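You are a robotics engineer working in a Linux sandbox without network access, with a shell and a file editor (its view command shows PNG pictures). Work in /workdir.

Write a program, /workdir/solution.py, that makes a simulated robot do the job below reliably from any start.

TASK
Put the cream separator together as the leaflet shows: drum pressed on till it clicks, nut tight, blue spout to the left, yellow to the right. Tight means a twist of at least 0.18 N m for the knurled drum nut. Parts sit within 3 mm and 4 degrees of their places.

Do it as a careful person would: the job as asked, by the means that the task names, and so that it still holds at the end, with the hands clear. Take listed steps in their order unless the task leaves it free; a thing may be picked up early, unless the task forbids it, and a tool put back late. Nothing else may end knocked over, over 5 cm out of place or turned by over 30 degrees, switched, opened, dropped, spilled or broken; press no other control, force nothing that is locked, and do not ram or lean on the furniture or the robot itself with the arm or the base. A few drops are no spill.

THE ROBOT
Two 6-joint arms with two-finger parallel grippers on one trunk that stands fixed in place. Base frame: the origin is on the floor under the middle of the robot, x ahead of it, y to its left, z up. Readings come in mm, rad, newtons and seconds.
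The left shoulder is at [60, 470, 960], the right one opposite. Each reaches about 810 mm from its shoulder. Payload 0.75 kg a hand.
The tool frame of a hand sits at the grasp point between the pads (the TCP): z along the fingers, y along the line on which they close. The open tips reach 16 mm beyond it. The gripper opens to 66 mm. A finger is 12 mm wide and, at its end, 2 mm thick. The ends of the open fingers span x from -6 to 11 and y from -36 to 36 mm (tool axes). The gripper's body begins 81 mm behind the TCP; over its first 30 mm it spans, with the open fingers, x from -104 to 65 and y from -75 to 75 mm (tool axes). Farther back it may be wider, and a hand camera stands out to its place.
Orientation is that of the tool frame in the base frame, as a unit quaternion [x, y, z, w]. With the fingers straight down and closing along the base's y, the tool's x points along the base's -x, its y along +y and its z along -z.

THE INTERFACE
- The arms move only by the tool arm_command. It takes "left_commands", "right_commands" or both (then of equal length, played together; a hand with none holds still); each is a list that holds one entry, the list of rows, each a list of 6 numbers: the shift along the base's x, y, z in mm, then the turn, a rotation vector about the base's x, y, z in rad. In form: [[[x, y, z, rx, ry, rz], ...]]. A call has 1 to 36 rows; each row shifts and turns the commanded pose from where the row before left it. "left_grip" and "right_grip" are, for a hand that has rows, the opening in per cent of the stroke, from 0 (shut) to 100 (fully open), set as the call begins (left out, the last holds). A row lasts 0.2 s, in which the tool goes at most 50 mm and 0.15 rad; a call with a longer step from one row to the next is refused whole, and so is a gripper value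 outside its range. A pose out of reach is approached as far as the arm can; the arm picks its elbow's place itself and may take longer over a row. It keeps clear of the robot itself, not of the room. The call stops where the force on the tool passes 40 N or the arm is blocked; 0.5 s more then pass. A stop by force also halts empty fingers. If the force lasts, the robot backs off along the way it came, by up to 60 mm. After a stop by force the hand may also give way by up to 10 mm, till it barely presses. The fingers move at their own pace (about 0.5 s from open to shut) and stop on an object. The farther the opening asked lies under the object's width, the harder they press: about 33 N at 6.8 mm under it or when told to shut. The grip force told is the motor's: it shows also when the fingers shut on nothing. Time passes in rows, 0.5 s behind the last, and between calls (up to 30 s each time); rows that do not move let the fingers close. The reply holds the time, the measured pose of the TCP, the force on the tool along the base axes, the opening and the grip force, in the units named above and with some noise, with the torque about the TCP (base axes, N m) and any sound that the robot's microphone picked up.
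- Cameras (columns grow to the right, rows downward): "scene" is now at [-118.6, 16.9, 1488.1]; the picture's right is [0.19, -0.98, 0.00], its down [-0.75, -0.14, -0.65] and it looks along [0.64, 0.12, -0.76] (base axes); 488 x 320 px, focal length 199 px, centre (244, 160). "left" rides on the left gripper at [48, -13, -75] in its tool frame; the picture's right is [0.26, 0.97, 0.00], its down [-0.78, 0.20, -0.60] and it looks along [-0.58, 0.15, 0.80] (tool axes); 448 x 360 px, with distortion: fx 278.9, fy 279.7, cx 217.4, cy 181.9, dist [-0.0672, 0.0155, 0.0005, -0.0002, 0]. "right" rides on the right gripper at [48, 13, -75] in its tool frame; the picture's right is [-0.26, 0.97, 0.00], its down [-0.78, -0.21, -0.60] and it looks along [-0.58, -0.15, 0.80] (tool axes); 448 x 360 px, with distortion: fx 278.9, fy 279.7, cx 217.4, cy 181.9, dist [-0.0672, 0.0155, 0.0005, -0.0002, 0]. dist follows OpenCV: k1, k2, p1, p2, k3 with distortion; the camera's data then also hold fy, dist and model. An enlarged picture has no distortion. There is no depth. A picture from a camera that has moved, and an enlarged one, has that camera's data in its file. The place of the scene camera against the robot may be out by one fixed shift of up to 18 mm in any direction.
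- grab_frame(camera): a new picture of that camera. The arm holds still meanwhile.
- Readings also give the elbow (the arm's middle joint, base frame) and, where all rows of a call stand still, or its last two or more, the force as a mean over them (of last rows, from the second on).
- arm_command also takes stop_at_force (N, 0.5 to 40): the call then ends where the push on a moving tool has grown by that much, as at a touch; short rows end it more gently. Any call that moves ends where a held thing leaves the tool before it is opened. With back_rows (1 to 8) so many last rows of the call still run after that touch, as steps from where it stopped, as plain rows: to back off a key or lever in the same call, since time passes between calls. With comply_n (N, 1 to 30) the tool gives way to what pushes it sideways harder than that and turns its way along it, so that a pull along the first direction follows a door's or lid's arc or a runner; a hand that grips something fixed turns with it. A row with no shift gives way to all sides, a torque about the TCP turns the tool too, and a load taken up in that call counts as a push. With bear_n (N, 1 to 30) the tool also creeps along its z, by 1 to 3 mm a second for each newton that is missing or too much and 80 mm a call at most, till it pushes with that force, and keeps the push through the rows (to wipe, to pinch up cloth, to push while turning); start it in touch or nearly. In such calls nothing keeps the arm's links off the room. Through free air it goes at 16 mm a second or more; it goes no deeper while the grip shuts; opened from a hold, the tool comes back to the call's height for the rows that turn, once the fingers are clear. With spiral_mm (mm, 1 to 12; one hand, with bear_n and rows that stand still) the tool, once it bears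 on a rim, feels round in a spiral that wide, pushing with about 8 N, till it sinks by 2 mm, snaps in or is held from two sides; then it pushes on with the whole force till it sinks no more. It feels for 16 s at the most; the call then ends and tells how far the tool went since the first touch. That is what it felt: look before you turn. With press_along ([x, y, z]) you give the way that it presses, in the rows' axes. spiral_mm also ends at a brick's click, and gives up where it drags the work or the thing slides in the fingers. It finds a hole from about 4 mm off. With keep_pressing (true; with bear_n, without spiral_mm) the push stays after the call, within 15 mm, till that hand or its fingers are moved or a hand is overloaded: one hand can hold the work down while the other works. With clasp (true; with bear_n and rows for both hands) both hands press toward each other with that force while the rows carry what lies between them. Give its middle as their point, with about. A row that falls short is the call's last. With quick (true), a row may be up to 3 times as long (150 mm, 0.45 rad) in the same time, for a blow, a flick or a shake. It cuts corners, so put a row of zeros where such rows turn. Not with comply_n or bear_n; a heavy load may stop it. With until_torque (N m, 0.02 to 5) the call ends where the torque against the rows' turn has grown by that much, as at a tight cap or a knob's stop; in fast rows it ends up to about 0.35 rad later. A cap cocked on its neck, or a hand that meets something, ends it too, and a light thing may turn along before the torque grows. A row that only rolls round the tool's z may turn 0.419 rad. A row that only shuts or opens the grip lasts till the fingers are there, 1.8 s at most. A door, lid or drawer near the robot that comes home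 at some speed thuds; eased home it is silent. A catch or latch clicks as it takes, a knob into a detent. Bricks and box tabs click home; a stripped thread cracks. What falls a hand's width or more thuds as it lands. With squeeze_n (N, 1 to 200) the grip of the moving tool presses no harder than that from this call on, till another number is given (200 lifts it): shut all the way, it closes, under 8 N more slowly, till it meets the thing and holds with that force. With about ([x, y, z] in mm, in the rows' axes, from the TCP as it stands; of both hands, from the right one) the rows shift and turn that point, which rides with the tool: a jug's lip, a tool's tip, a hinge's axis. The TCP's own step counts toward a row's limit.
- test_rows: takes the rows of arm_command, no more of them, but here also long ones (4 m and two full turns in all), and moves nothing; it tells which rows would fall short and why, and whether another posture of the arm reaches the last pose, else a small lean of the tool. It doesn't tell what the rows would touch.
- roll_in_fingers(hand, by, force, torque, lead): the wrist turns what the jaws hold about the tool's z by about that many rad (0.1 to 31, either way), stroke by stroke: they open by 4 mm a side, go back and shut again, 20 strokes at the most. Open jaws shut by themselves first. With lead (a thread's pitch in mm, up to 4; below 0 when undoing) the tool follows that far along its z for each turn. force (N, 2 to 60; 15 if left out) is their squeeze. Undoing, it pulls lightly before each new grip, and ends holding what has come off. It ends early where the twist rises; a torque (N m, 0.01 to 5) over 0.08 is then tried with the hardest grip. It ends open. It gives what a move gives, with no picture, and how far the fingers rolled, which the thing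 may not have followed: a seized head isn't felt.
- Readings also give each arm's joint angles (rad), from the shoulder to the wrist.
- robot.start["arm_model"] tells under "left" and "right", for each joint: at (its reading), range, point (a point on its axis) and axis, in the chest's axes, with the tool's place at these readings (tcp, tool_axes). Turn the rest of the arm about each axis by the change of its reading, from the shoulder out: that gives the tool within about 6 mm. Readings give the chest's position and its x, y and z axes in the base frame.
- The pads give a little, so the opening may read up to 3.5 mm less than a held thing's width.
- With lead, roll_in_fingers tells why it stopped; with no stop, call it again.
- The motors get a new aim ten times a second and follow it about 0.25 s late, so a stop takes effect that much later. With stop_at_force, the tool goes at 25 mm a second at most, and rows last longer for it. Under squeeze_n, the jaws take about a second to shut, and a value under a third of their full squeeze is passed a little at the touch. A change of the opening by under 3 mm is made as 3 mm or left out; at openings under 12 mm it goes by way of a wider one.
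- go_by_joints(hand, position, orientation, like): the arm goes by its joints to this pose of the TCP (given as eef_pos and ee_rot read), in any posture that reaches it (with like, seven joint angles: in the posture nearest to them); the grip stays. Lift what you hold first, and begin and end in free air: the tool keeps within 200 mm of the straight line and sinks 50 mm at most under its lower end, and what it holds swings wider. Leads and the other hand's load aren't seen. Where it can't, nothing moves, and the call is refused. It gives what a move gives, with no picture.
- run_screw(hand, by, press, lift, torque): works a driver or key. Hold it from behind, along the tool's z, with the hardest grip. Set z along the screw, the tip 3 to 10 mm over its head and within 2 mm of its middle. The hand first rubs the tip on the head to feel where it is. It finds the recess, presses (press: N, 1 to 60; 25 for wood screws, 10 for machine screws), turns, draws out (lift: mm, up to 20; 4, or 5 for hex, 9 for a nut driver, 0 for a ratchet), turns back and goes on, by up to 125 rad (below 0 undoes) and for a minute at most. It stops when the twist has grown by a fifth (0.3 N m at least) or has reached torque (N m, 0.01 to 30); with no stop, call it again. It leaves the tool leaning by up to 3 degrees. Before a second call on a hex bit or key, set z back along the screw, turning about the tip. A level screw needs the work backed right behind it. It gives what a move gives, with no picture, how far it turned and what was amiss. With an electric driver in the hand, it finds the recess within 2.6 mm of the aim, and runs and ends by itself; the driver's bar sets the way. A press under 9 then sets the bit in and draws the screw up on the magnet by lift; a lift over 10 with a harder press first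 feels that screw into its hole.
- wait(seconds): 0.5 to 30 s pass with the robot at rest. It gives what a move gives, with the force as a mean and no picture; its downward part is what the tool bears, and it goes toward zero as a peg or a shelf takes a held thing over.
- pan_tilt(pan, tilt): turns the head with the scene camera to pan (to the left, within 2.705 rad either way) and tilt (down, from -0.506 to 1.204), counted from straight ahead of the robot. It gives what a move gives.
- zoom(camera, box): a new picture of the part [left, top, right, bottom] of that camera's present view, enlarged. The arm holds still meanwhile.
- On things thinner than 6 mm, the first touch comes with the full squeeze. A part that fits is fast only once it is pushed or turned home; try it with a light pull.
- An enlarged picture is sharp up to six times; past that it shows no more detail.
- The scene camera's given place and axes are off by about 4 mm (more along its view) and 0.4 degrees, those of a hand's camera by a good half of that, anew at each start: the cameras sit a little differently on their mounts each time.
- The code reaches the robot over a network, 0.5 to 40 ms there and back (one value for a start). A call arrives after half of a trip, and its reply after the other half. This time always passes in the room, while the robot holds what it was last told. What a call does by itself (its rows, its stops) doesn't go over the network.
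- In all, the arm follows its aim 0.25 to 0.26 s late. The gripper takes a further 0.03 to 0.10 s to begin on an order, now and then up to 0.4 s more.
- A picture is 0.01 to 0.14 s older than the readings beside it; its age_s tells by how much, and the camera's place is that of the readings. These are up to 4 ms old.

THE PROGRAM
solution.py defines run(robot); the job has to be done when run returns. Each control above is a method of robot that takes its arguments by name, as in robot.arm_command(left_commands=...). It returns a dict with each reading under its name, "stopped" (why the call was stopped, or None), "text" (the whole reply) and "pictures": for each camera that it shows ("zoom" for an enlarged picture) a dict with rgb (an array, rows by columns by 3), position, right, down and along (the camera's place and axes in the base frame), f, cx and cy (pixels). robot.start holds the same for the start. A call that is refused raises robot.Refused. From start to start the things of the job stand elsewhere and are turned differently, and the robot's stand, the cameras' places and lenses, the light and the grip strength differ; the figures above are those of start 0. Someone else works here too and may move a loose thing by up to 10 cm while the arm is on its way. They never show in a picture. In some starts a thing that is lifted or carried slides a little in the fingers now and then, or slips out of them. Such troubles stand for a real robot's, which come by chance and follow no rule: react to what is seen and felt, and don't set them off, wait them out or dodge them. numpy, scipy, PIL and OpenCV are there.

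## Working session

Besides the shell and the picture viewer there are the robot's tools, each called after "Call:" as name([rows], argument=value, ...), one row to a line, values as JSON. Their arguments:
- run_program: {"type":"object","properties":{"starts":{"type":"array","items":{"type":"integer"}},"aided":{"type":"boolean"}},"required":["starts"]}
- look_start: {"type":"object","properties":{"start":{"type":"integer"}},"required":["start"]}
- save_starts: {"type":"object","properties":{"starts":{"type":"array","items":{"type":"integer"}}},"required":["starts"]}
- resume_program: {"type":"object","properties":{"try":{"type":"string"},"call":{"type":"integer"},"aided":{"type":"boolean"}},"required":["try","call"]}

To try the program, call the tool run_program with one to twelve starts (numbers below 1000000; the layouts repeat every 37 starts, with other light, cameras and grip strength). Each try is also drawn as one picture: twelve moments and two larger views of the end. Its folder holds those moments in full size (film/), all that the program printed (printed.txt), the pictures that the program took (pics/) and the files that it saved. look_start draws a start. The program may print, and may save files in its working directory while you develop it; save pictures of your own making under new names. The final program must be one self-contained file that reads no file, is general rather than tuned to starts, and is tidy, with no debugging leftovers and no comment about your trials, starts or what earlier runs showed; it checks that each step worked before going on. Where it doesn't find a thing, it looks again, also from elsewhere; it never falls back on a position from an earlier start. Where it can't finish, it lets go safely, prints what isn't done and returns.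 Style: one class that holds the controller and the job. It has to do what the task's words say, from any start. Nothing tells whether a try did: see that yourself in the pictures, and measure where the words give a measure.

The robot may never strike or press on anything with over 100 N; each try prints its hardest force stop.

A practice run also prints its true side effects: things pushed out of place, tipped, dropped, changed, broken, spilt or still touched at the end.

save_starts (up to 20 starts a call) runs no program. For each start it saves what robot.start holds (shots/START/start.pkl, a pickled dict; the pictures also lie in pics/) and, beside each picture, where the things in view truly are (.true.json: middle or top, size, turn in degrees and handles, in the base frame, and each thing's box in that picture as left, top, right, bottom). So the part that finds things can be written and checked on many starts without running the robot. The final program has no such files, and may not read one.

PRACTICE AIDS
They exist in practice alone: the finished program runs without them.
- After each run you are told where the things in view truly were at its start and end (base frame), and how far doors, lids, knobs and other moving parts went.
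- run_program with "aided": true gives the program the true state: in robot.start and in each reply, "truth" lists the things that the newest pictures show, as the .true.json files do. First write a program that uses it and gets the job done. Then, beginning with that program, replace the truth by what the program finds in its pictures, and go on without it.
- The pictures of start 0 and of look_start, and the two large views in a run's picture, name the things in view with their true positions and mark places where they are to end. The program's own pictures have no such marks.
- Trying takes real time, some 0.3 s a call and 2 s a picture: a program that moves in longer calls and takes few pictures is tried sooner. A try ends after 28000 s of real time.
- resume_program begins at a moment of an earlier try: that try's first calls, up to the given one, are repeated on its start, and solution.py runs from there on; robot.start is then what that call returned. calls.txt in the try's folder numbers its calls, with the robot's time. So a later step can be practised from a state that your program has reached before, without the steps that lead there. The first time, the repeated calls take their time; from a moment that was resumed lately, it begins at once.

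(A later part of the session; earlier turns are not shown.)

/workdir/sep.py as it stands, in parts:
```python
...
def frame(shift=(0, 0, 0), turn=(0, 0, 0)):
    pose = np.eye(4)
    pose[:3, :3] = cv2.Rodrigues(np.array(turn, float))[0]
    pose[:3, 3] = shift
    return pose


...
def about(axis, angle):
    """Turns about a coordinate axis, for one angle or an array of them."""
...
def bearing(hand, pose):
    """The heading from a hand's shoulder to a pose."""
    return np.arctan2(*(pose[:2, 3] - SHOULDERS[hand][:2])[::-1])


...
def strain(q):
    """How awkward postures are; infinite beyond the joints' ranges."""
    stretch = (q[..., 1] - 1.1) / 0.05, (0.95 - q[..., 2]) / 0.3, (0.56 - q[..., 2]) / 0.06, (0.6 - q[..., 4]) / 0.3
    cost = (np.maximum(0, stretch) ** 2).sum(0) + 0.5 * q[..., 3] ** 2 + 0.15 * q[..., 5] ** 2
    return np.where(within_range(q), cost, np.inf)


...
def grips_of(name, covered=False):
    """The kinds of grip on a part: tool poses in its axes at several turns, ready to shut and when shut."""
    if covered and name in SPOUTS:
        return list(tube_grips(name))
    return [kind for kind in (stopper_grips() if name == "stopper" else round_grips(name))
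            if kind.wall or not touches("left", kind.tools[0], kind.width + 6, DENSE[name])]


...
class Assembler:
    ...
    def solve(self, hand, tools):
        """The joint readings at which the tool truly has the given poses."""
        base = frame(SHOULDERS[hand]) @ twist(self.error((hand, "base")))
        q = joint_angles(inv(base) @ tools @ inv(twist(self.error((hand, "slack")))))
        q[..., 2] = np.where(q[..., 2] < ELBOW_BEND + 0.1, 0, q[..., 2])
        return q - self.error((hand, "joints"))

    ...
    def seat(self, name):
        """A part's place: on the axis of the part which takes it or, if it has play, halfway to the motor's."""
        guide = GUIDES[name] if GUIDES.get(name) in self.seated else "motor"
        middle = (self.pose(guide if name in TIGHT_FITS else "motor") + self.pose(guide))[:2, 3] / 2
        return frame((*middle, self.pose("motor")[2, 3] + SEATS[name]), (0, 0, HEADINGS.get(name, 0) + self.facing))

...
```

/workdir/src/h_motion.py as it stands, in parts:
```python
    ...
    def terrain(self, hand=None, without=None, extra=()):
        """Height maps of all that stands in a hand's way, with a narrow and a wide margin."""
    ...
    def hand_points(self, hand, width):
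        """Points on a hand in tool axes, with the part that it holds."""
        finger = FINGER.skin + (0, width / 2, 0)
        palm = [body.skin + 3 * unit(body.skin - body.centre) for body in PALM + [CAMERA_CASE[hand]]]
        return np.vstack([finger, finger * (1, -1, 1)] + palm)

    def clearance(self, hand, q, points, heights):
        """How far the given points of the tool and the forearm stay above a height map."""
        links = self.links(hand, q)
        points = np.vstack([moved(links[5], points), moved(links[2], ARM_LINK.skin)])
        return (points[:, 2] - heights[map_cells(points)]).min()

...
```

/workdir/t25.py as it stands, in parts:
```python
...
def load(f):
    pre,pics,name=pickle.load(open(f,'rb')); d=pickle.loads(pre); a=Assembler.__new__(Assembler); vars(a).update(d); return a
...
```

```bash
cd /workdir && awk '/CHECKPOINT tighten/{f=1} f' runs/045_start80/log.txt | sed -n 1,110p | cut -c1-150; cat t37.py | head -30
```

```text
CHECKPOINT tighten call 234
  235 drive l 3 miss [-0.2 -0.1 2.0|-0.0 0.3 -0.1] F [3 0 1] w66.0 
  236 drive r 3 miss [0.5 -0.4 0.3|-0.1 0.0 0.1] F [2 0 2] w46.2 
 0243 match nut q0.84 S:nut84/46 (0.5 0.3 173.0 tilt 0.6 -0.2) err[0.5 0.3 0. ] tt0
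  244 drive l 3 miss [2.8 0.7 1.6|-0.1 0.2 0.2] F [-7  6  1] w66.0 
 0245 match motor q0.60 L:mot60/156 (0.0 0.0 0.0 tilt -0.0 0.0) err[0.  0.  0.2] tt0
  246 drive l 3 miss [4.4 1.0 0.3|-0.0 -0.1 0.3] F [ 2 -1  2] w66.0 
  247 drive l 1 miss [0.9 0.1 -1.1|-0.1 -0.2 0.3] F [ 8 -6 -2] w66.0 
  248 drive l 2 miss [-0.4 1.0 1.2|0.0 -0.1 0.0] F [-2  2  8] w65.8 {'push': 7.333333333333333, 'learn': False}
  249 drive l 1 miss [-0.5 0.9 1.1|0.0 -0.1 0.0] F [ 6 -5 17] w65.8 {'push': 22.0, 'learn': False}
  250 drive r 3 miss [-3.1 1.0 1.6|0.1 -0.3 -0.1] F [-6 -3  0] w46.2 
 0251 match nut q0.67 R:sto46,sto2,dru39,nut67/119 (0.4 0.3 173.0 tilt 0.6 -0.1) err[ 0.5  0.3 -0. ] tt0
  252 drive r 6 miss [1.0 -0.8 0.4|-0.0 -0.1 -0.2] F [-7 -4 -1] w46.2 
  253 drive r 5 miss [-0.6 -0.2 0.4|-0.2 -0.5 0.4] F [-10  -4   0] w46.2 
  254 drive r 3 miss [0.3 0.3 -1.5|-0.1 0.2 -0.1] F [8 3 0] w46.2 
  255 drive r 3 miss [0.3 1.4 -0.6|0.1 -0.1 0.2] F [ 8  3 -1] w46.2 
  256 drive r 3 miss [1.6 0.1 -1.7|0.0 0.1 -0.2] F [ 8  3 -3] w46.2 
  257 drive r 6 miss [-1.1 0.2 1.2|0.2 -0.3 -0.1] F [-9 -4  0] w46.2 
 0258 match nut q0.57 R:sto43,sto0,dru27,nut57/109 (0.4 0.3 172.8 tilt 0.5 -0.1) err[ 0.4  0.3 -0.2] tt0
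  259 drive r 1 miss [-0.9 -0.0 0.2|-0.2 -0.2 0.2] F [-8 -3  0] w46.2 
  261 grip r 0 -> 27.9 f8.2
  262 drive r 5 miss [-0.8 0.0 2.4|0.2 0.2 0.4] F [4 1 2] w27.8 {'push': 0, 'learn': False}
  264 grip r 46 -> 45.8 f0.1
STROKE ((2, 7), 8, 0) 0.1 h172.8 rel 25 z937 motor [565.0, -75.0] -90 helper [ 3 -3 18] [-16.   37.4 129.9]
  265 drive r 6 miss [-0.8 -1.3 0.9|-0.1 -0.1 0.2] F [-9 -4  1] w45.8 
 0266 match nut q0.53 R:sto49,sto0,dru39,nut53/109 (0.3 0.3 172.7 tilt 0.5 -0.2) err[ 0.3  0.3 -0.3] tt0
  267 drive r 1 miss [-0.1 -1.5 0.4|-0.1 0.0 0.1] F [-8 -4  0] w45.8 
  268 drive r 1 miss [0.9 -0.8 0.2|-0.1 0.1 -0.1] F [-9 -5  0] w45.8 
  269 drive r 1 miss [0.4 -1.0 -3.7|-0.1 0.2 -0.2] F [ 9  3 -1] w45.8 
  270 drive r 1 miss [-0.3 0.5 2.2|0.1 0.2 0.1] F [-1 -1 -3] w45.8 
  272 grip r 0 -> 28.1 f8.5
  273 drive r 5 miss [-0.4 1.5 2.6|0.5 0.0 0.2] F [5 3 1] w27.8 {'push': 0, 'learn': False}
  275 grip r 46 -> 45.8 f0.1
STROKE ((2, 7), 8, 0) 0.12 h172.7 rel 355 z936 motor [565.0, -75.0] -90 helper [ 2 -1 17] [-16.   37.5 129.9]
  276 drive r 8 miss [-2.0 0.5 -0.0|-0.0 -0.0 -0.1] F [-11  -5   0] w45.8 
 0277 match nut q0.55 R:sto40,sto6,dru26,nut55/111 (0.2 0.3 172.8 tilt 0.4 -0.3) err[0.3 0.3 0.8] tt0
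  278 drive r 1 miss [-2.3 -1.0 -4.4|-0.3 0.5 -0.1] F [-8 -3 -1] w45.8 
  279 drive r 1 miss [-2.7 -1.1 -2.4|-0.4 0.7 0.2] F [-10  -5  -1] w45.8 
  280 drive r 1 miss [-0.2 0.3 -3.0|-0.0 0.4 -0.3] F [4 2 1] w45.8 
  281 drive r 1 miss [-0.1 0.3 -3.3|-0.0 0.4 -0.1] F [-5 -2  0] w45.8 
  282 drive r 1 miss [-0.8 -0.1 1.8|0.0 -0.2 0.1] F [11  5  0] w45.8 
  284 grip r 0 -> 27.8 f7.8
  285 drive r 9 miss [1.9 4.7 -0.0|0.8 0.6 0.5] F [3 1 1] w27.8 {'push': 0, 'learn': False}
  287 grip r 46 -> 45.8 f0.2
STROKE ((0, 9), 8, 0) 0.09 h172.8 rel 317 z936 motor [565.0, -75.0] -90 helper [ 2 -1 17] [-16.2  37.7 129.9]
  288 drive r 10 miss [-1.2 -0.0 -2.1|-0.2 0.5 -0.0] F [-10  -4  -1] w45.8 
 0289 match nut q0.61 R:sto39,sto6,dru32,nut61/111 (0.2 0.3 172.6 tilt 0.4 -0.4) err[0.2 0.2 0.6] tt0
  290 drive r 1 miss [-0.3 -0.2 0.8|0.1 -0.0 -0.0] F [-9 -4 -1] w45.8 
  292 grip r 0 -> 28.3 f8.9
  293 drive r 9 miss [2.6 6.2 -0.0|0.4 0.7 0.3] F [ 6  4 -1] w27.3 {'push': 0, 'learn': False}
   !294 arm_command stopped in row 1 (right hand): the held thing left the tool; the commanded pose is now the measured one stopped in row 1 (right ha
  295 grip r 46 -> 45.6 f0.0
STROKE ((0, 9), 8, 0) 0.05 h172.6 rel 293 z936 motor [565.0, -75.0] -90 helper [ 0 -1  1] [-16.   37.8 130.1]
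  296 drive r 10 miss [-1.0 -0.5 -2.2|-0.4 0.2 -0.1] F [-10  -4   0] w45.6 
 0297 match nut q0.61 R:sto35,sto9,dru36,nut61/111 (0.1 0.3 172.5 tilt 0.4 -0.5) err[0.1 0.2 0.5] tt0
  298 drive r 1 miss [-0.1 -0.4 -3.5|-0.4 0.1 -0.0] F [-3 -1  0] w45.6 
  299 drive r 1 miss [-0.1 0.4 0.5|-0.0 0.0 -0.1] F [ 8  4 -2] w45.6 
  301 grip r 0 -> 28.1 f8.2
  302 drive r 9 miss [0.0 1.0 2.5|0.0 0.4 0.3] F [ 2 -1  2] w27.8 {'push': 0, 'learn': False}
  304 grip r 46 -> 45.8 f0.1
STROKE ((0, 9), 8, 0) 0.14 h172.5 rel 255 z936 motor [565.0, -75.0] -90 helper [-1  0  0] [-16.   37.7 130.2]
  305 drive r 10 miss [-0.6 -0.5 -3.1|-0.4 0.6 0.1] F [-10  -4  -1] w45.8 
 0306 match nut q0.35 R:mot41,cha49,sto37,sto7,cov15,nut35/111 (0.1 0.3 172.5 tilt 0.4 -0.5) err[0.1 0.2 0.5] tt0
 0309 match nut q0.66 S:nut83/27 L:nut64/102 R:sto35,sto5,dru35,nut64/111 (0.0 0.1 172.4 tilt 0.5 -0.5) err[0.1 0.  0.4] tt0
  310 drive r 1 miss [0.4 -0.2 -4.3|-0.1 0.2 0.2] F [ 9  4 -1] w45.8 
  311 drive r 1 miss [-0.1 -0.3 -3.1|-0.1 -0.1 0.0] F [12  5 -1] w45.8 
  312 drive r 1 miss [-0.9 -0.6 -3.7|-0.1 0.3 0.0] F [-1  0  0] w45.8 
  313 drive r 1 miss [-0.9 -0.6 -4.2|-0.2 0.4 -0.1] F [-7 -3 -1] w45.8 
  314 drive r 1 miss [-0.1 -0.4 1.6|0.0 0.0 -0.0] F [-10  -5  -2] w45.8 
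   !316 arm_command stopped in row 3 (right hand): the held thing left the tool; the commanded pose is now the measured one stopped in row 3 (right ha
  316 grip r 0 -> 16.3 f0.2
  318 grip r 46 -> 46.0 f0.1
STROKE ((0, 9), 8, 0) None h172.4 rel 243 z936 motor [565.0, -75.0] -90 helper [ 0 -1  0] [-15.8  37.3 130.5]
  319 drive r 6 miss [0.7 -0.4 -5.5|-0.1 0.8 0.2] F [ 9  3 -1] w46.0 
  320 drive r 6 miss [-0.8 1.9 -5.0|0.0 0.2 0.1] F [ 7  4 -2] w46.0 
  321 drive l 6 miss [1.5 0.5 -4.0|-0.3 0.2 -0.3] F [ 4 -1  1] w66.0 
  322 drive r 3 miss [-0.5 -1.5 -2.3|0.1 -0.6 -0.3] F [3 0 2] w46.0 
 0329 match nut q0.87 S:nut87/46 (0.0 0.1 172.6 tilt 0.5 -0.5) err[0.1 0.1 0.6] tt0
  330 drive l 3 miss [-0.7 0.7 -1.1|0.2 0.1 -0.3] F [-6  6  1] w66.0 
 0331 match motor q0.59 L:mot59/184,cov50,nut41 (0.0 0.0 0.0 tilt -0.0 0.0) err[0.  0.  0.2] tt0
  332 drive l 3 miss [-1.1 -0.1 -1.3|0.1 0.2 -0.3] F [-2  1  2] w66.0 
  333 drive l 1 miss [0.7 0.2 0.9|-0.1 0.1 0.2] F [ 8 -6 -2] w66.0 
  334 drive l 2 miss [-1.4 1.3 1.7|-0.0 0.3 0.1] F [-1  1 10] w65.7 {'push': 7.333333333333333, 'learn': False}
  335 drive l 1 miss [-1.4 1.0 1.5|0.3 0.4 -0.1] F [-4  5 18] w65.7 {'push': 22.0, 'learn': False}
  336 drive r 3 miss [-3.8 -0.2 -2.9|-0.1 0.3 0.3] F [-6 -2 -1] w46.0 
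 0337 match nut q0.57 R:sto50,sto12,dru42,nut57/119 (0.0 0.1 172.4 tilt 0.4 -0.4) err[0.1 0.1 0.4] tt0
  338 drive r 6 miss [-0.4 1.5 -0.1|-0.1 0.5 0.3] F [-6 -3  1] w46.0 
  339 drive r 5 miss [-0.7 0.3 -0.2|-0.3 0.4 -0.3] F [-8 -3  0] w46.0 
  340 drive r 3 miss [-0.2 0.5 -1.1|-0.1 -0.0 0.6] F [10  4 -1] w46.0 
  341 drive r 3 miss [-0.5 1.0 -1.8|0.0 0.2 0.3] F [ 8  3 -2] w46.0 
  342 drive r 3 miss [0.4 -0.0 -2.3|0.1 0.2 0.0] F [ 6  3 -2] w46.0 
  343 drive r 6 miss [-0.6 -0.2 2.2|-0.2 -0.0 -0.2] F [-9 -3  0] w46.0 
 0344 match nut q0.56 R:bow50,sto45,sto0,dru32,nut56/114 (-0.1 0.1 172.4 tilt 0.4 -0.4) err[-0.   0.1  0.4] tt0
  345 drive r 1 miss [0.8 0.3 1.5|0.1 0.0 0.1] F [-10  -3   0] w46.0 
  346 drive r 1 miss [0.8 -0.3 -1.3|-0.0 -0.1 -0.1] F [10  4  0] w46.0 
  347 drive r 1 miss [0.4 -0.3 -1.5|-0.3 -0.1 -0.0] F [ 7  3 -2] w46.0 
  349 grip r 0 -> 28.3 f6.9
  350 drive r 5 miss [-0.3 0.8 -0.2|0.1 -0.2 -0.1] F [ 8  5 -2] w28.3 {'push': 0, 'learn': False}
  352 grip r 46 -> 46.4 f0.1
STROKE ((2, 7), 8, 0) 0.15 h172.4 rel 218 z936 motor [565.0, -75.0] -90 helper [ 2  0 20] [-16.6  37.2 130.4]
  353 drive r 6 miss [-0.3 0.6 1.2|0.3 0.1 0.1] F [-8 -3  0] w46.4 
 0354 match nut q0.45 R:flo46,sto48,sto0,dru36,nut45/114 (-0.1 0.1 172.4 tilt 0.4 -0.5) err[-0.1  0.1  0.4] tt0
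  356 grip r 0 -> 28.1 f6.0
  357 drive r 5 miss [-0.2 1.5 2.2|0.3 -0.2 0.0] F [7 3 0] w27.8 {'push': 0, 'learn': False}
  359 grip r 46 -> 45.8 f0.0
STROKE ((2, 7), 8, 0) 0.12 h172.4 rel 204 z936 motor [565.0, -75.0] -90 helper [ 2  0 19] [-16.6  37.  130.4]
  360 drive r 8 miss [-0.2 1.6 -0.1|-0.1 -0.2 0.1] F [-11  -4   0] w45.8 
 0361 match nut q0.54 R:sto6,dru29,nut54/116 (-0.1 0.1 172.4 tilt 0.4 -0.6) err[-0.1  0.1  0.4] tt0
  363 grip r 0 -> 27.8 f6.7
  364 drive r 9 miss [0.3 1.4 2.5|0.7 -0.2 -0.1] F [8 6 0] w27.8 {'push': 0, 'learn': False}
import numpy as np
np.set_printoptions(precision=1,suppress=True,linewidth=200)
r=np.load('v/drift.npy'); q,off,dq,w,g,sq,w0,w1,prev,d=r[:,:6],r[:,6:12],r[:,12:18],*r[:,18:24].T,r[:,24:]
for nm,m in (('close light',(g==0)&(sq==8)),('close firm',(g==0)&(sq>8)),('open',g>0)):
  for lo,hi in ((0,.62),(.62,1),(1,3)):
    mm=m&(q[:,2]>lo)&(q[:,2]<=hi); print(nm,lo,hi,mm.sum(),'|dz|',np.percentile(abs(d[mm,2]),[50,90,99]))
    o=off[mm,1]+0.5*off[mm,2]; z=d[mm,2]
    print('    ',[(a,int(((o>a)&(o<=a+5)).sum()),float(z[(o>a)&(o<=a+5)].mean().round(1)),float(z[(o>a)&(o<=a+5)].std().round(1))) for a in range(-25,30,5) if ((o>a)&(o<=a+5)).sum()>2])
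```

```bash
cd /workdir && cat > t44.py <<'EOF'
from t25 import *
f=sys.argv[1]
a=load(f); seat=a.seat('nut'); print(seat[:3,3],a.q)
for hand in sys.argv[2:]:
  ter=a.terrain(hand,without='nut')
  for kind in grips_of('nut')[3:12]:
    pts=a.hand_points(hand,kind.opening)[::3]; sw=np.arange(90,-91,-5); hs=bearing(hand,seat)+np.radians(sw)
    lo,hi=(a.solve(hand,frame(seat[:3,3]+r*UP)@about(2,hs)@kind.tools[0]) for r in (0,12))
    print(hand,'tilt %.0f'%np.degrees(np.arccos(-kind.tools[0][2,2])))
    print('  sw ',' '.join('%4d'%s for s in sw))
    print('  str',' '.join('%4.1f'%min(max(strain(x),strain(y)),99) for x,y in zip(lo,hi)))
    print('  q2 ',' '.join('%4.2f'%x[2] for x in hi))
    print('  q4 ',' '.join('%4.2f'%x[4] for x in hi))
    print('  clr',' '.join('%4.0f'%min(a.clearance(hand,x,pts,ter.narrow),99) for x in lo))
EOF
python t44.py runs/045_start80/ov/0251.pkl right
```

```text
[560.63 -69.93 920.  ] {'left': array([-0.72,  0.92,  0.91, -0.64,  0.59,  0.94]), 'right': array([ 0.42,  0.57,  1.28,  0.95,  0.89, -1.47])}
right tilt 23
  sw    90   85   80   75   70   65   60   55   50   45   40   35   30   25   20   15   10    5    0   -5  -10  -15  -20  -25  -30  -35  -40  -45  -50  -55  -60  -65  -70  -75  -80  -85  -90
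  str 99.0 99.0 99.0 99.0 99.0 99.0 99.0 99.0 99.0 99.0 99.0 99.0  3.1  1.7  1.3  1.0  0.9  0.8  0.7  0.8  0.8  1.0  1.2  1.6  2.8 99.0 99.0 99.0 99.0 99.0 99.0 99.0 99.0 99.0 99.0 99.0 99.0
  q2  -0.00 -0.00 -0.00 -0.00 -0.00 -0.00 -0.00 -0.00 -0.00 -0.00 -0.00 0.41 0.51 0.57 0.62 0.65 0.67 0.69 0.69 0.69 0.68 0.65 0.62 0.58 0.51 0.42 -0.00 -0.00 -0.00 -0.00 -0.00 -0.00 -0.00 -0.00 -0.00 -0.00 -0.00
  q4  1.84 1.81 1.78 1.75 1.72 1.69 1.66 1.63 1.61 1.58 1.56 1.43 1.36 1.31 1.28 1.25 1.23 1.21 1.21 1.21 1.22 1.24 1.27 1.31 1.36 1.42 1.56 1.58 1.60 1.63 1.66 1.69 1.72 1.75 1.78 1.81 1.84
  clr   49   40   43   45   57   57   58   59   62  -21  -69  -85  -93  -98  -98  -99 -104 -104 -106 -105 -109 -109 -105 -110 -111 -111 -110  -49  -45  -43  -44  -40  -40  -33  -33  -31  -26
right tilt 30
  sw    90   85   80   75   70   65   60   55   50   45   40   35   30   25   20   15   10    5    0   -5  -10  -15  -20  -25  -30  -35  -40  -45  -50  -55  -60  -65  -70  -75  -80  -85  -90
  str 99.0 99.0 99.0 99.0 99.0 99.0 99.0 99.0  5.9  1.6  0.9  0.5  0.3  0.2  0.1  0.0  0.0  0.0  0.0  0.0  0.0  0.0  0.1  0.1  0.3  0.5  0.9  1.5  4.8 99.0 99.0 99.0 99.0 99.0 99.0 99.0 99.0
  q2  -0.00 -0.00 -0.00 -0.00 -0.00 -0.00 -0.00 -0.00 0.46 0.60 0.69 0.77 0.83 0.87 0.91 0.94 0.96 0.97 0.98 0.97 0.96 0.94 0.92 0.88 0.83 0.77 0.70 0.61 0.47 -0.00 -0.00 -0.00 -0.00 -0.00 -0.00 -0.00 -0.00
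  q4  1.84 1.81 1.76 1.72 1.68 1.64 1.61 1.57 1.41 1.31 1.23 1.16 1.10 1.05 1.01 0.97 0.95 0.93 0.93 0.93 0.95 0.97 1.00 1.05 1.10 1.15 1.22 1.30 1.40 1.56 1.60 1.64 1.68 1.72 1.76 1.80 1.84
  clr   50   40   44   48   65   75   61   14   14   14   15  -45  -82  -93  -97 -102 -103 -103 -107 -109 -110 -110 -110 -110 -112 -112 -110 -112 -112 -113  -46  -44  -45  -43  -36  -38  -34
right tilt 38
  sw    90   85   80   75   70   65   60   55   50   45   40   35   30   25   20   15   10    5    0   -5  -10  -15  -20  -25  -30  -35  -40  -45  -50  -55  -60  -65  -70  -75  -80  -85  -90
  str 99.0 99.0 99.0 99.0 99.0 99.0 99.0  1.9  1.0  0.5  0.3  0.3  0.2  0.2  0.1  0.1  0.0  0.0  0.0  0.0  0.0  0.1  0.1  0.2  0.2  0.3  0.3  0.5  0.9  1.8 99.0 99.0 99.0 99.0 99.0 99.0 99.0
  q2  -0.00 -0.00 -0.00 -0.00 -0.00 -0.00 0.33 0.58 0.72 0.82 0.90 0.97 1.03 1.08 1.11 1.14 1.16 1.18 1.18 1.18 1.16 1.14 1.12 1.08 1.03 0.98 0.91 0.83 0.73 0.60 0.37 -0.00 -0.00 -0.00 -0.00 -0.00 -0.00
  q4  1.85 1.80 1.75 1.70 1.65 1.60 1.50 1.34 1.24 1.14 1.06 0.98 0.91 0.84 0.79 0.74 0.71 0.69 0.68 0.69 0.71 0.74 0.78 0.84 0.90 0.97 1.05 1.13 1.23 1.33 1.48 1.60 1.65 1.70 1.74 1.79 1.84
  clr   50   40   44   62   69   60   25   24   24   24   22   23   25  -94  -96  -97  -99 -102 -103 -111 -112 -112 -113 -113 -112 -115 -114 -115 -115 -115 -117  -48  -46  -45  -44  -44  -40
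right tilt 45
  sw    90   85   80   75   70   65   60   55   50   45   40   35   30   25   20   15   10    5    0   -5  -10  -15  -20  -25  -30  -35  -40  -45  -50  -55  -60  -65  -70  -75  -80  -85  -90
  str 99.0 99.0 99.0 99.0 99.0 99.0  2.0  1.0  0.6  0.5  0.5  0.5  0.4  0.4  0.3  0.3  0.3  0.4  0.4  0.4  0.3  0.3  0.3  0.3  0.4  0.4  0.5  0.5  0.6  0.9  1.9 99.0 99.0 99.0 99.0 99.0 99.0
  q2  -0.00 -0.00 -0.00 -0.00 -0.00 -0.00 0.59 0.75 0.87 0.97 1.05 1.12 1.18 1.23 1.27 1.30 1.32 1.33 1.34 1.33 1.32 1.30 1.27 1.23 1.19 1.13 1.06 0.98 0.88 0.76 0.61 0.30 -0.00 -0.00 -0.00 -0.00 -0.00
  q4  1.85 1.79 1.74 1.68 1.62 1.56 1.36 1.24 1.13 1.03 0.93 0.84 0.76 0.68 0.61 0.54 0.49 0.46 0.45 0.46 0.49 0.54 0.60 0.67 0.75 0.83 0.92 1.02 1.12 1.22 1.34 1.52 1.61 1.67 1.73 1.79 1.84
  clr   49   40   45   63   57   25   26   26   25   26   23   25   26   25  -93  -87  -99  -99 -105 -113 -114 -114 -116 -116 -117 -117 -119 -122 -122 -124 -124 -124  -55  -52  -54  -53  -49
right tilt 52
  sw    90   85   80   75   70   65   60   55   50   45   40   35   30   25   20   15   10    5    0   -5  -10  -15  -20  -25  -30  -35  -40  -45  -50  -55  -60  -65  -70  -75  -80  -85  -90
  str 99.0 99.0 99.0 99.0 99.0  3.9  1.3  0.8  0.8  0.8  0.8  0.8  0.7  0.7  0.9  1.2  1.5  1.8 99.0  1.8  1.5  1.2  0.9  0.7  0.7  0.7  0.8  0.8  0.8  0.8  1.2  3.0 99.0 99.0 99.0 99.0 99.0
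  q2  -0.00 -0.00 -0.00 -0.00 -0.00 0.50 0.72 0.87 0.99 1.08 1.17 1.24 1.30 1.35 1.39 1.42 1.45 1.46 1.47 1.46 1.45 1.43 1.39 1.35 1.30 1.24 1.17 1.09 1.00 0.88 0.74 0.53 -0.00 -0.00 -0.00 -0.00 -0.00
  q4  1.85 1.79 1.72 1.66 1.59 1.43 1.29 1.17 1.06 0.96 0.85 0.75 0.66 0.56 0.47 0.38 0.30 0.24 0.22 0.24 0.29 0.37 0.46 0.55 0.64 0.74 0.84 0.95 1.05 1.16 1.28 1.41 1.58 1.65 1.72 1.78 1.84
  clr   57   48   45   63   58   26   25   26   26   23   25   25   25   26   25  -97  -97 -100 -113 -114 -116 -116 -119 -119 -120 -122 -126 -128 -130 -130 -130 -130  -66  -61  -65  -60  -59
right tilt 60
  sw    90   85   80   75   70   65   60   55   50   45   40   35   30   25   20   15   10    5    0   -5  -10  -15  -20  -25  -30  -35  -40  -45  -50  -55  -60  -65  -70  -75  -80  -85  -90
  str 99.0 99.0 99.0 99.0 99.0  2.2  1.2  1.0  1.1  1.1  1.2  1.2  1.3  1.4  1.8  2.5 99.0 99.0 99.0 99.0 99.0  2.6  1.9  1.4  1.2  1.2  1.1  1.1  1.0  1.0  1.1  2.0 99.0 99.0 99.0 99.0 99.0
  q2  -0.00 -0.00 -0.00 -0.00 -0.00 0.61 0.81 0.95 1.07 1.17 1.25 1.33 1.39 1.44 1.49 1.52 1.54 1.56 1.56 1.56 1.55 1.52 1.49 1.45 1.39 1.33 1.26 1.18 1.08 0.96 0.82 0.64 -0.00 -0.00 -0.00 -0.00 -0.00
  q4  1.85 1.78 1.71 1.64 1.57 1.38 1.26 1.14 1.03 0.93 0.82 0.72 0.61 0.51 0.41 0.30 0.20 0.09 -0.00 0.08 0.18 0.29 0.39 0.50 0.60 0.71 0.81 0.91 1.02 1.13 1.25 1.37 1.56 1.63 1.70 1.78 1.84
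  clr   56   47   47   65   58   25   26   24   25   25   25   25   26   25   23  -98  -98 -107 -115 -118 -118 -119 -121 -123 -124 -128 -133 -136 -136 -137 -137 -137 -142  -84  -76  -83  -70
right tilt 68
  sw    90   85   80   75   70   65   60   55   50   45   40   35   30   25   20   15   10    5    0   -5  -10  -15  -20  -25  -30  -35  -40  -45  -50  -55  -60  -65  -70  -75  -80  -85  -90
  str 99.0 99.0 99.0 99.0 99.0  1.9  1.3  1.3  1.4  1.5  1.6  1.7  1.9  2.1  2.6  3.4  4.6 99.0 99.0 99.0  4.7  3.5  2.7  2.1  1.9  1.7  1.6  1.4  1.3  1.3  1.2  1.8 99.0 99.0 99.0 99.0 99.0
  q2  -0.00 -0.00 -0.00 -0.00 0.35 0.68 0.87 1.01 1.13 1.23 1.32 1.39 1.46 1.52 1.56 1.60 1.62 1.64 1.64 1.64 1.62 1.60 1.56 1.52 1.47 1.40 1.33 1.24 1.14 1.02 0.88 0.70 0.40 -0.00 -0.00 -0.00 -0.00
  q4  1.85 1.78 1.70 1.63 1.52 1.37 1.25 1.15 1.04 0.94 0.84 0.74 0.64 0.54 0.45 0.35 0.27 0.21 0.18 0.20 0.26 0.34 0.43 0.53 0.63 0.72 0.82 0.93 1.03 1.13 1.24 1.36 1.50 1.62 1.70 1.77 1.85
  clr   56   45   46   63   23   23   23   23   23   24   24   21   24   23    7  -96  -98 -118 -117 -120 -120 -123 -125 -127 -131 -135 -141 -143 -143 -144 -144 -144 -160 -102 -107 -103  -82
right tilt 75
  sw    90   85   80   75   70   65   60   55   50   45   40   35   30   25   20   15   10    5    0   -5  -10  -15  -20  -25  -30  -35  -40  -45  -50  -55  -60  -65  -70  -75  -80  -85  -90
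  str 99.0 99.0 99.0 99.0 99.0  1.9  1.5  1.6  1.7  1.8  2.0  2.2  2.5  2.8  3.2  3.9 99.0 99.0 99.0 99.0 99.0  3.9  3.3  2.8  2.5  2.2  2.0  1.8  1.7  1.6  1.5  1.8  7.9 99.0 99.0 99.0 99.0
  q2  -0.00 -0.00 -0.00 -0.00 0.43 0.73 0.91 1.05 1.17 1.27 1.36 1.44 1.51 1.57 1.61 1.65 1.68 1.69 1.70 1.69 1.68 1.65 1.62 1.57 1.52 1.45 1.37 1.28 1.18 1.06 0.92 0.75 0.48 -0.00 -0.00 -0.00 -0.00
  q4  1.86 1.78 1.70 1.62 1.50 1.38 1.27 1.17 1.08 0.98 0.89 0.80 0.72 0.64 0.56 0.50 0.44 0.41 0.39 0.40 0.44 0.49 0.55 0.63 0.71 0.79 0.88 0.97 1.07 1.16 1.26 1.37 1.49 1.61 1.69 1.77 1.85
  clr   55   44   45   63   21   21   21   21   21   22   22   22   20   22   21   17 -102 -116 -122 -123 -126 -126 -130 -134 -138 -147 -150 -151 -151 -151 -151 -166 -181 -123 -118 -122  -91
right tilt 83
  sw    90   85   80   75   70   65   60   55   50   45   40   35   30   25   20   15   10    5    0   -5  -10  -15  -20  -25  -30  -35  -40  -45  -50  -55  -60  -65  -70  -75  -80  -85  -90
  str 99.0 99.0 99.0 99.0 99.0  2.1  1.7  1.9  2.0  2.2  2.4  2.7  3.0  3.4  3.8 99.0 99.0 99.0 99.0 99.0 99.0  4.3  3.8  3.4  3.0  2.7  2.4  2.2  2.0  1.8  1.7  1.9 99.0 99.0 99.0 99.0 99.0
  q2  -0.00 -0.00 -0.00 -0.00 0.46 0.75 0.93 1.07 1.19 1.30 1.39 1.47 1.54 1.60 1.64 1.68 1.71 1.73 1.73 1.73 1.71 1.69 1.65 1.60 1.54 1.48 1.40 1.31 1.21 1.09 0.95 0.77 0.50 -0.00 -0.00 -0.00 -0.00
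  q4  1.86 1.78 1.70 1.61 1.51 1.41 1.31 1.22 1.14 1.05 0.98 0.90 0.83 0.77 0.71 0.67 0.63 0.61 0.60 0.61 0.63 0.66 0.71 0.76 0.82 0.89 0.97 1.04 1.13 1.21 1.30 1.40 1.50 1.61 1.69 1.77 1.85
  clr   71   55   46   62   22   21   21   20   21   21   22   22   20   22   15    7 -103 -122 -124 -125 -129 -132 -132 -141 -145 -154 -159 -159 -159 -160 -160 -189 -193 -130 -136 -133  -99
```

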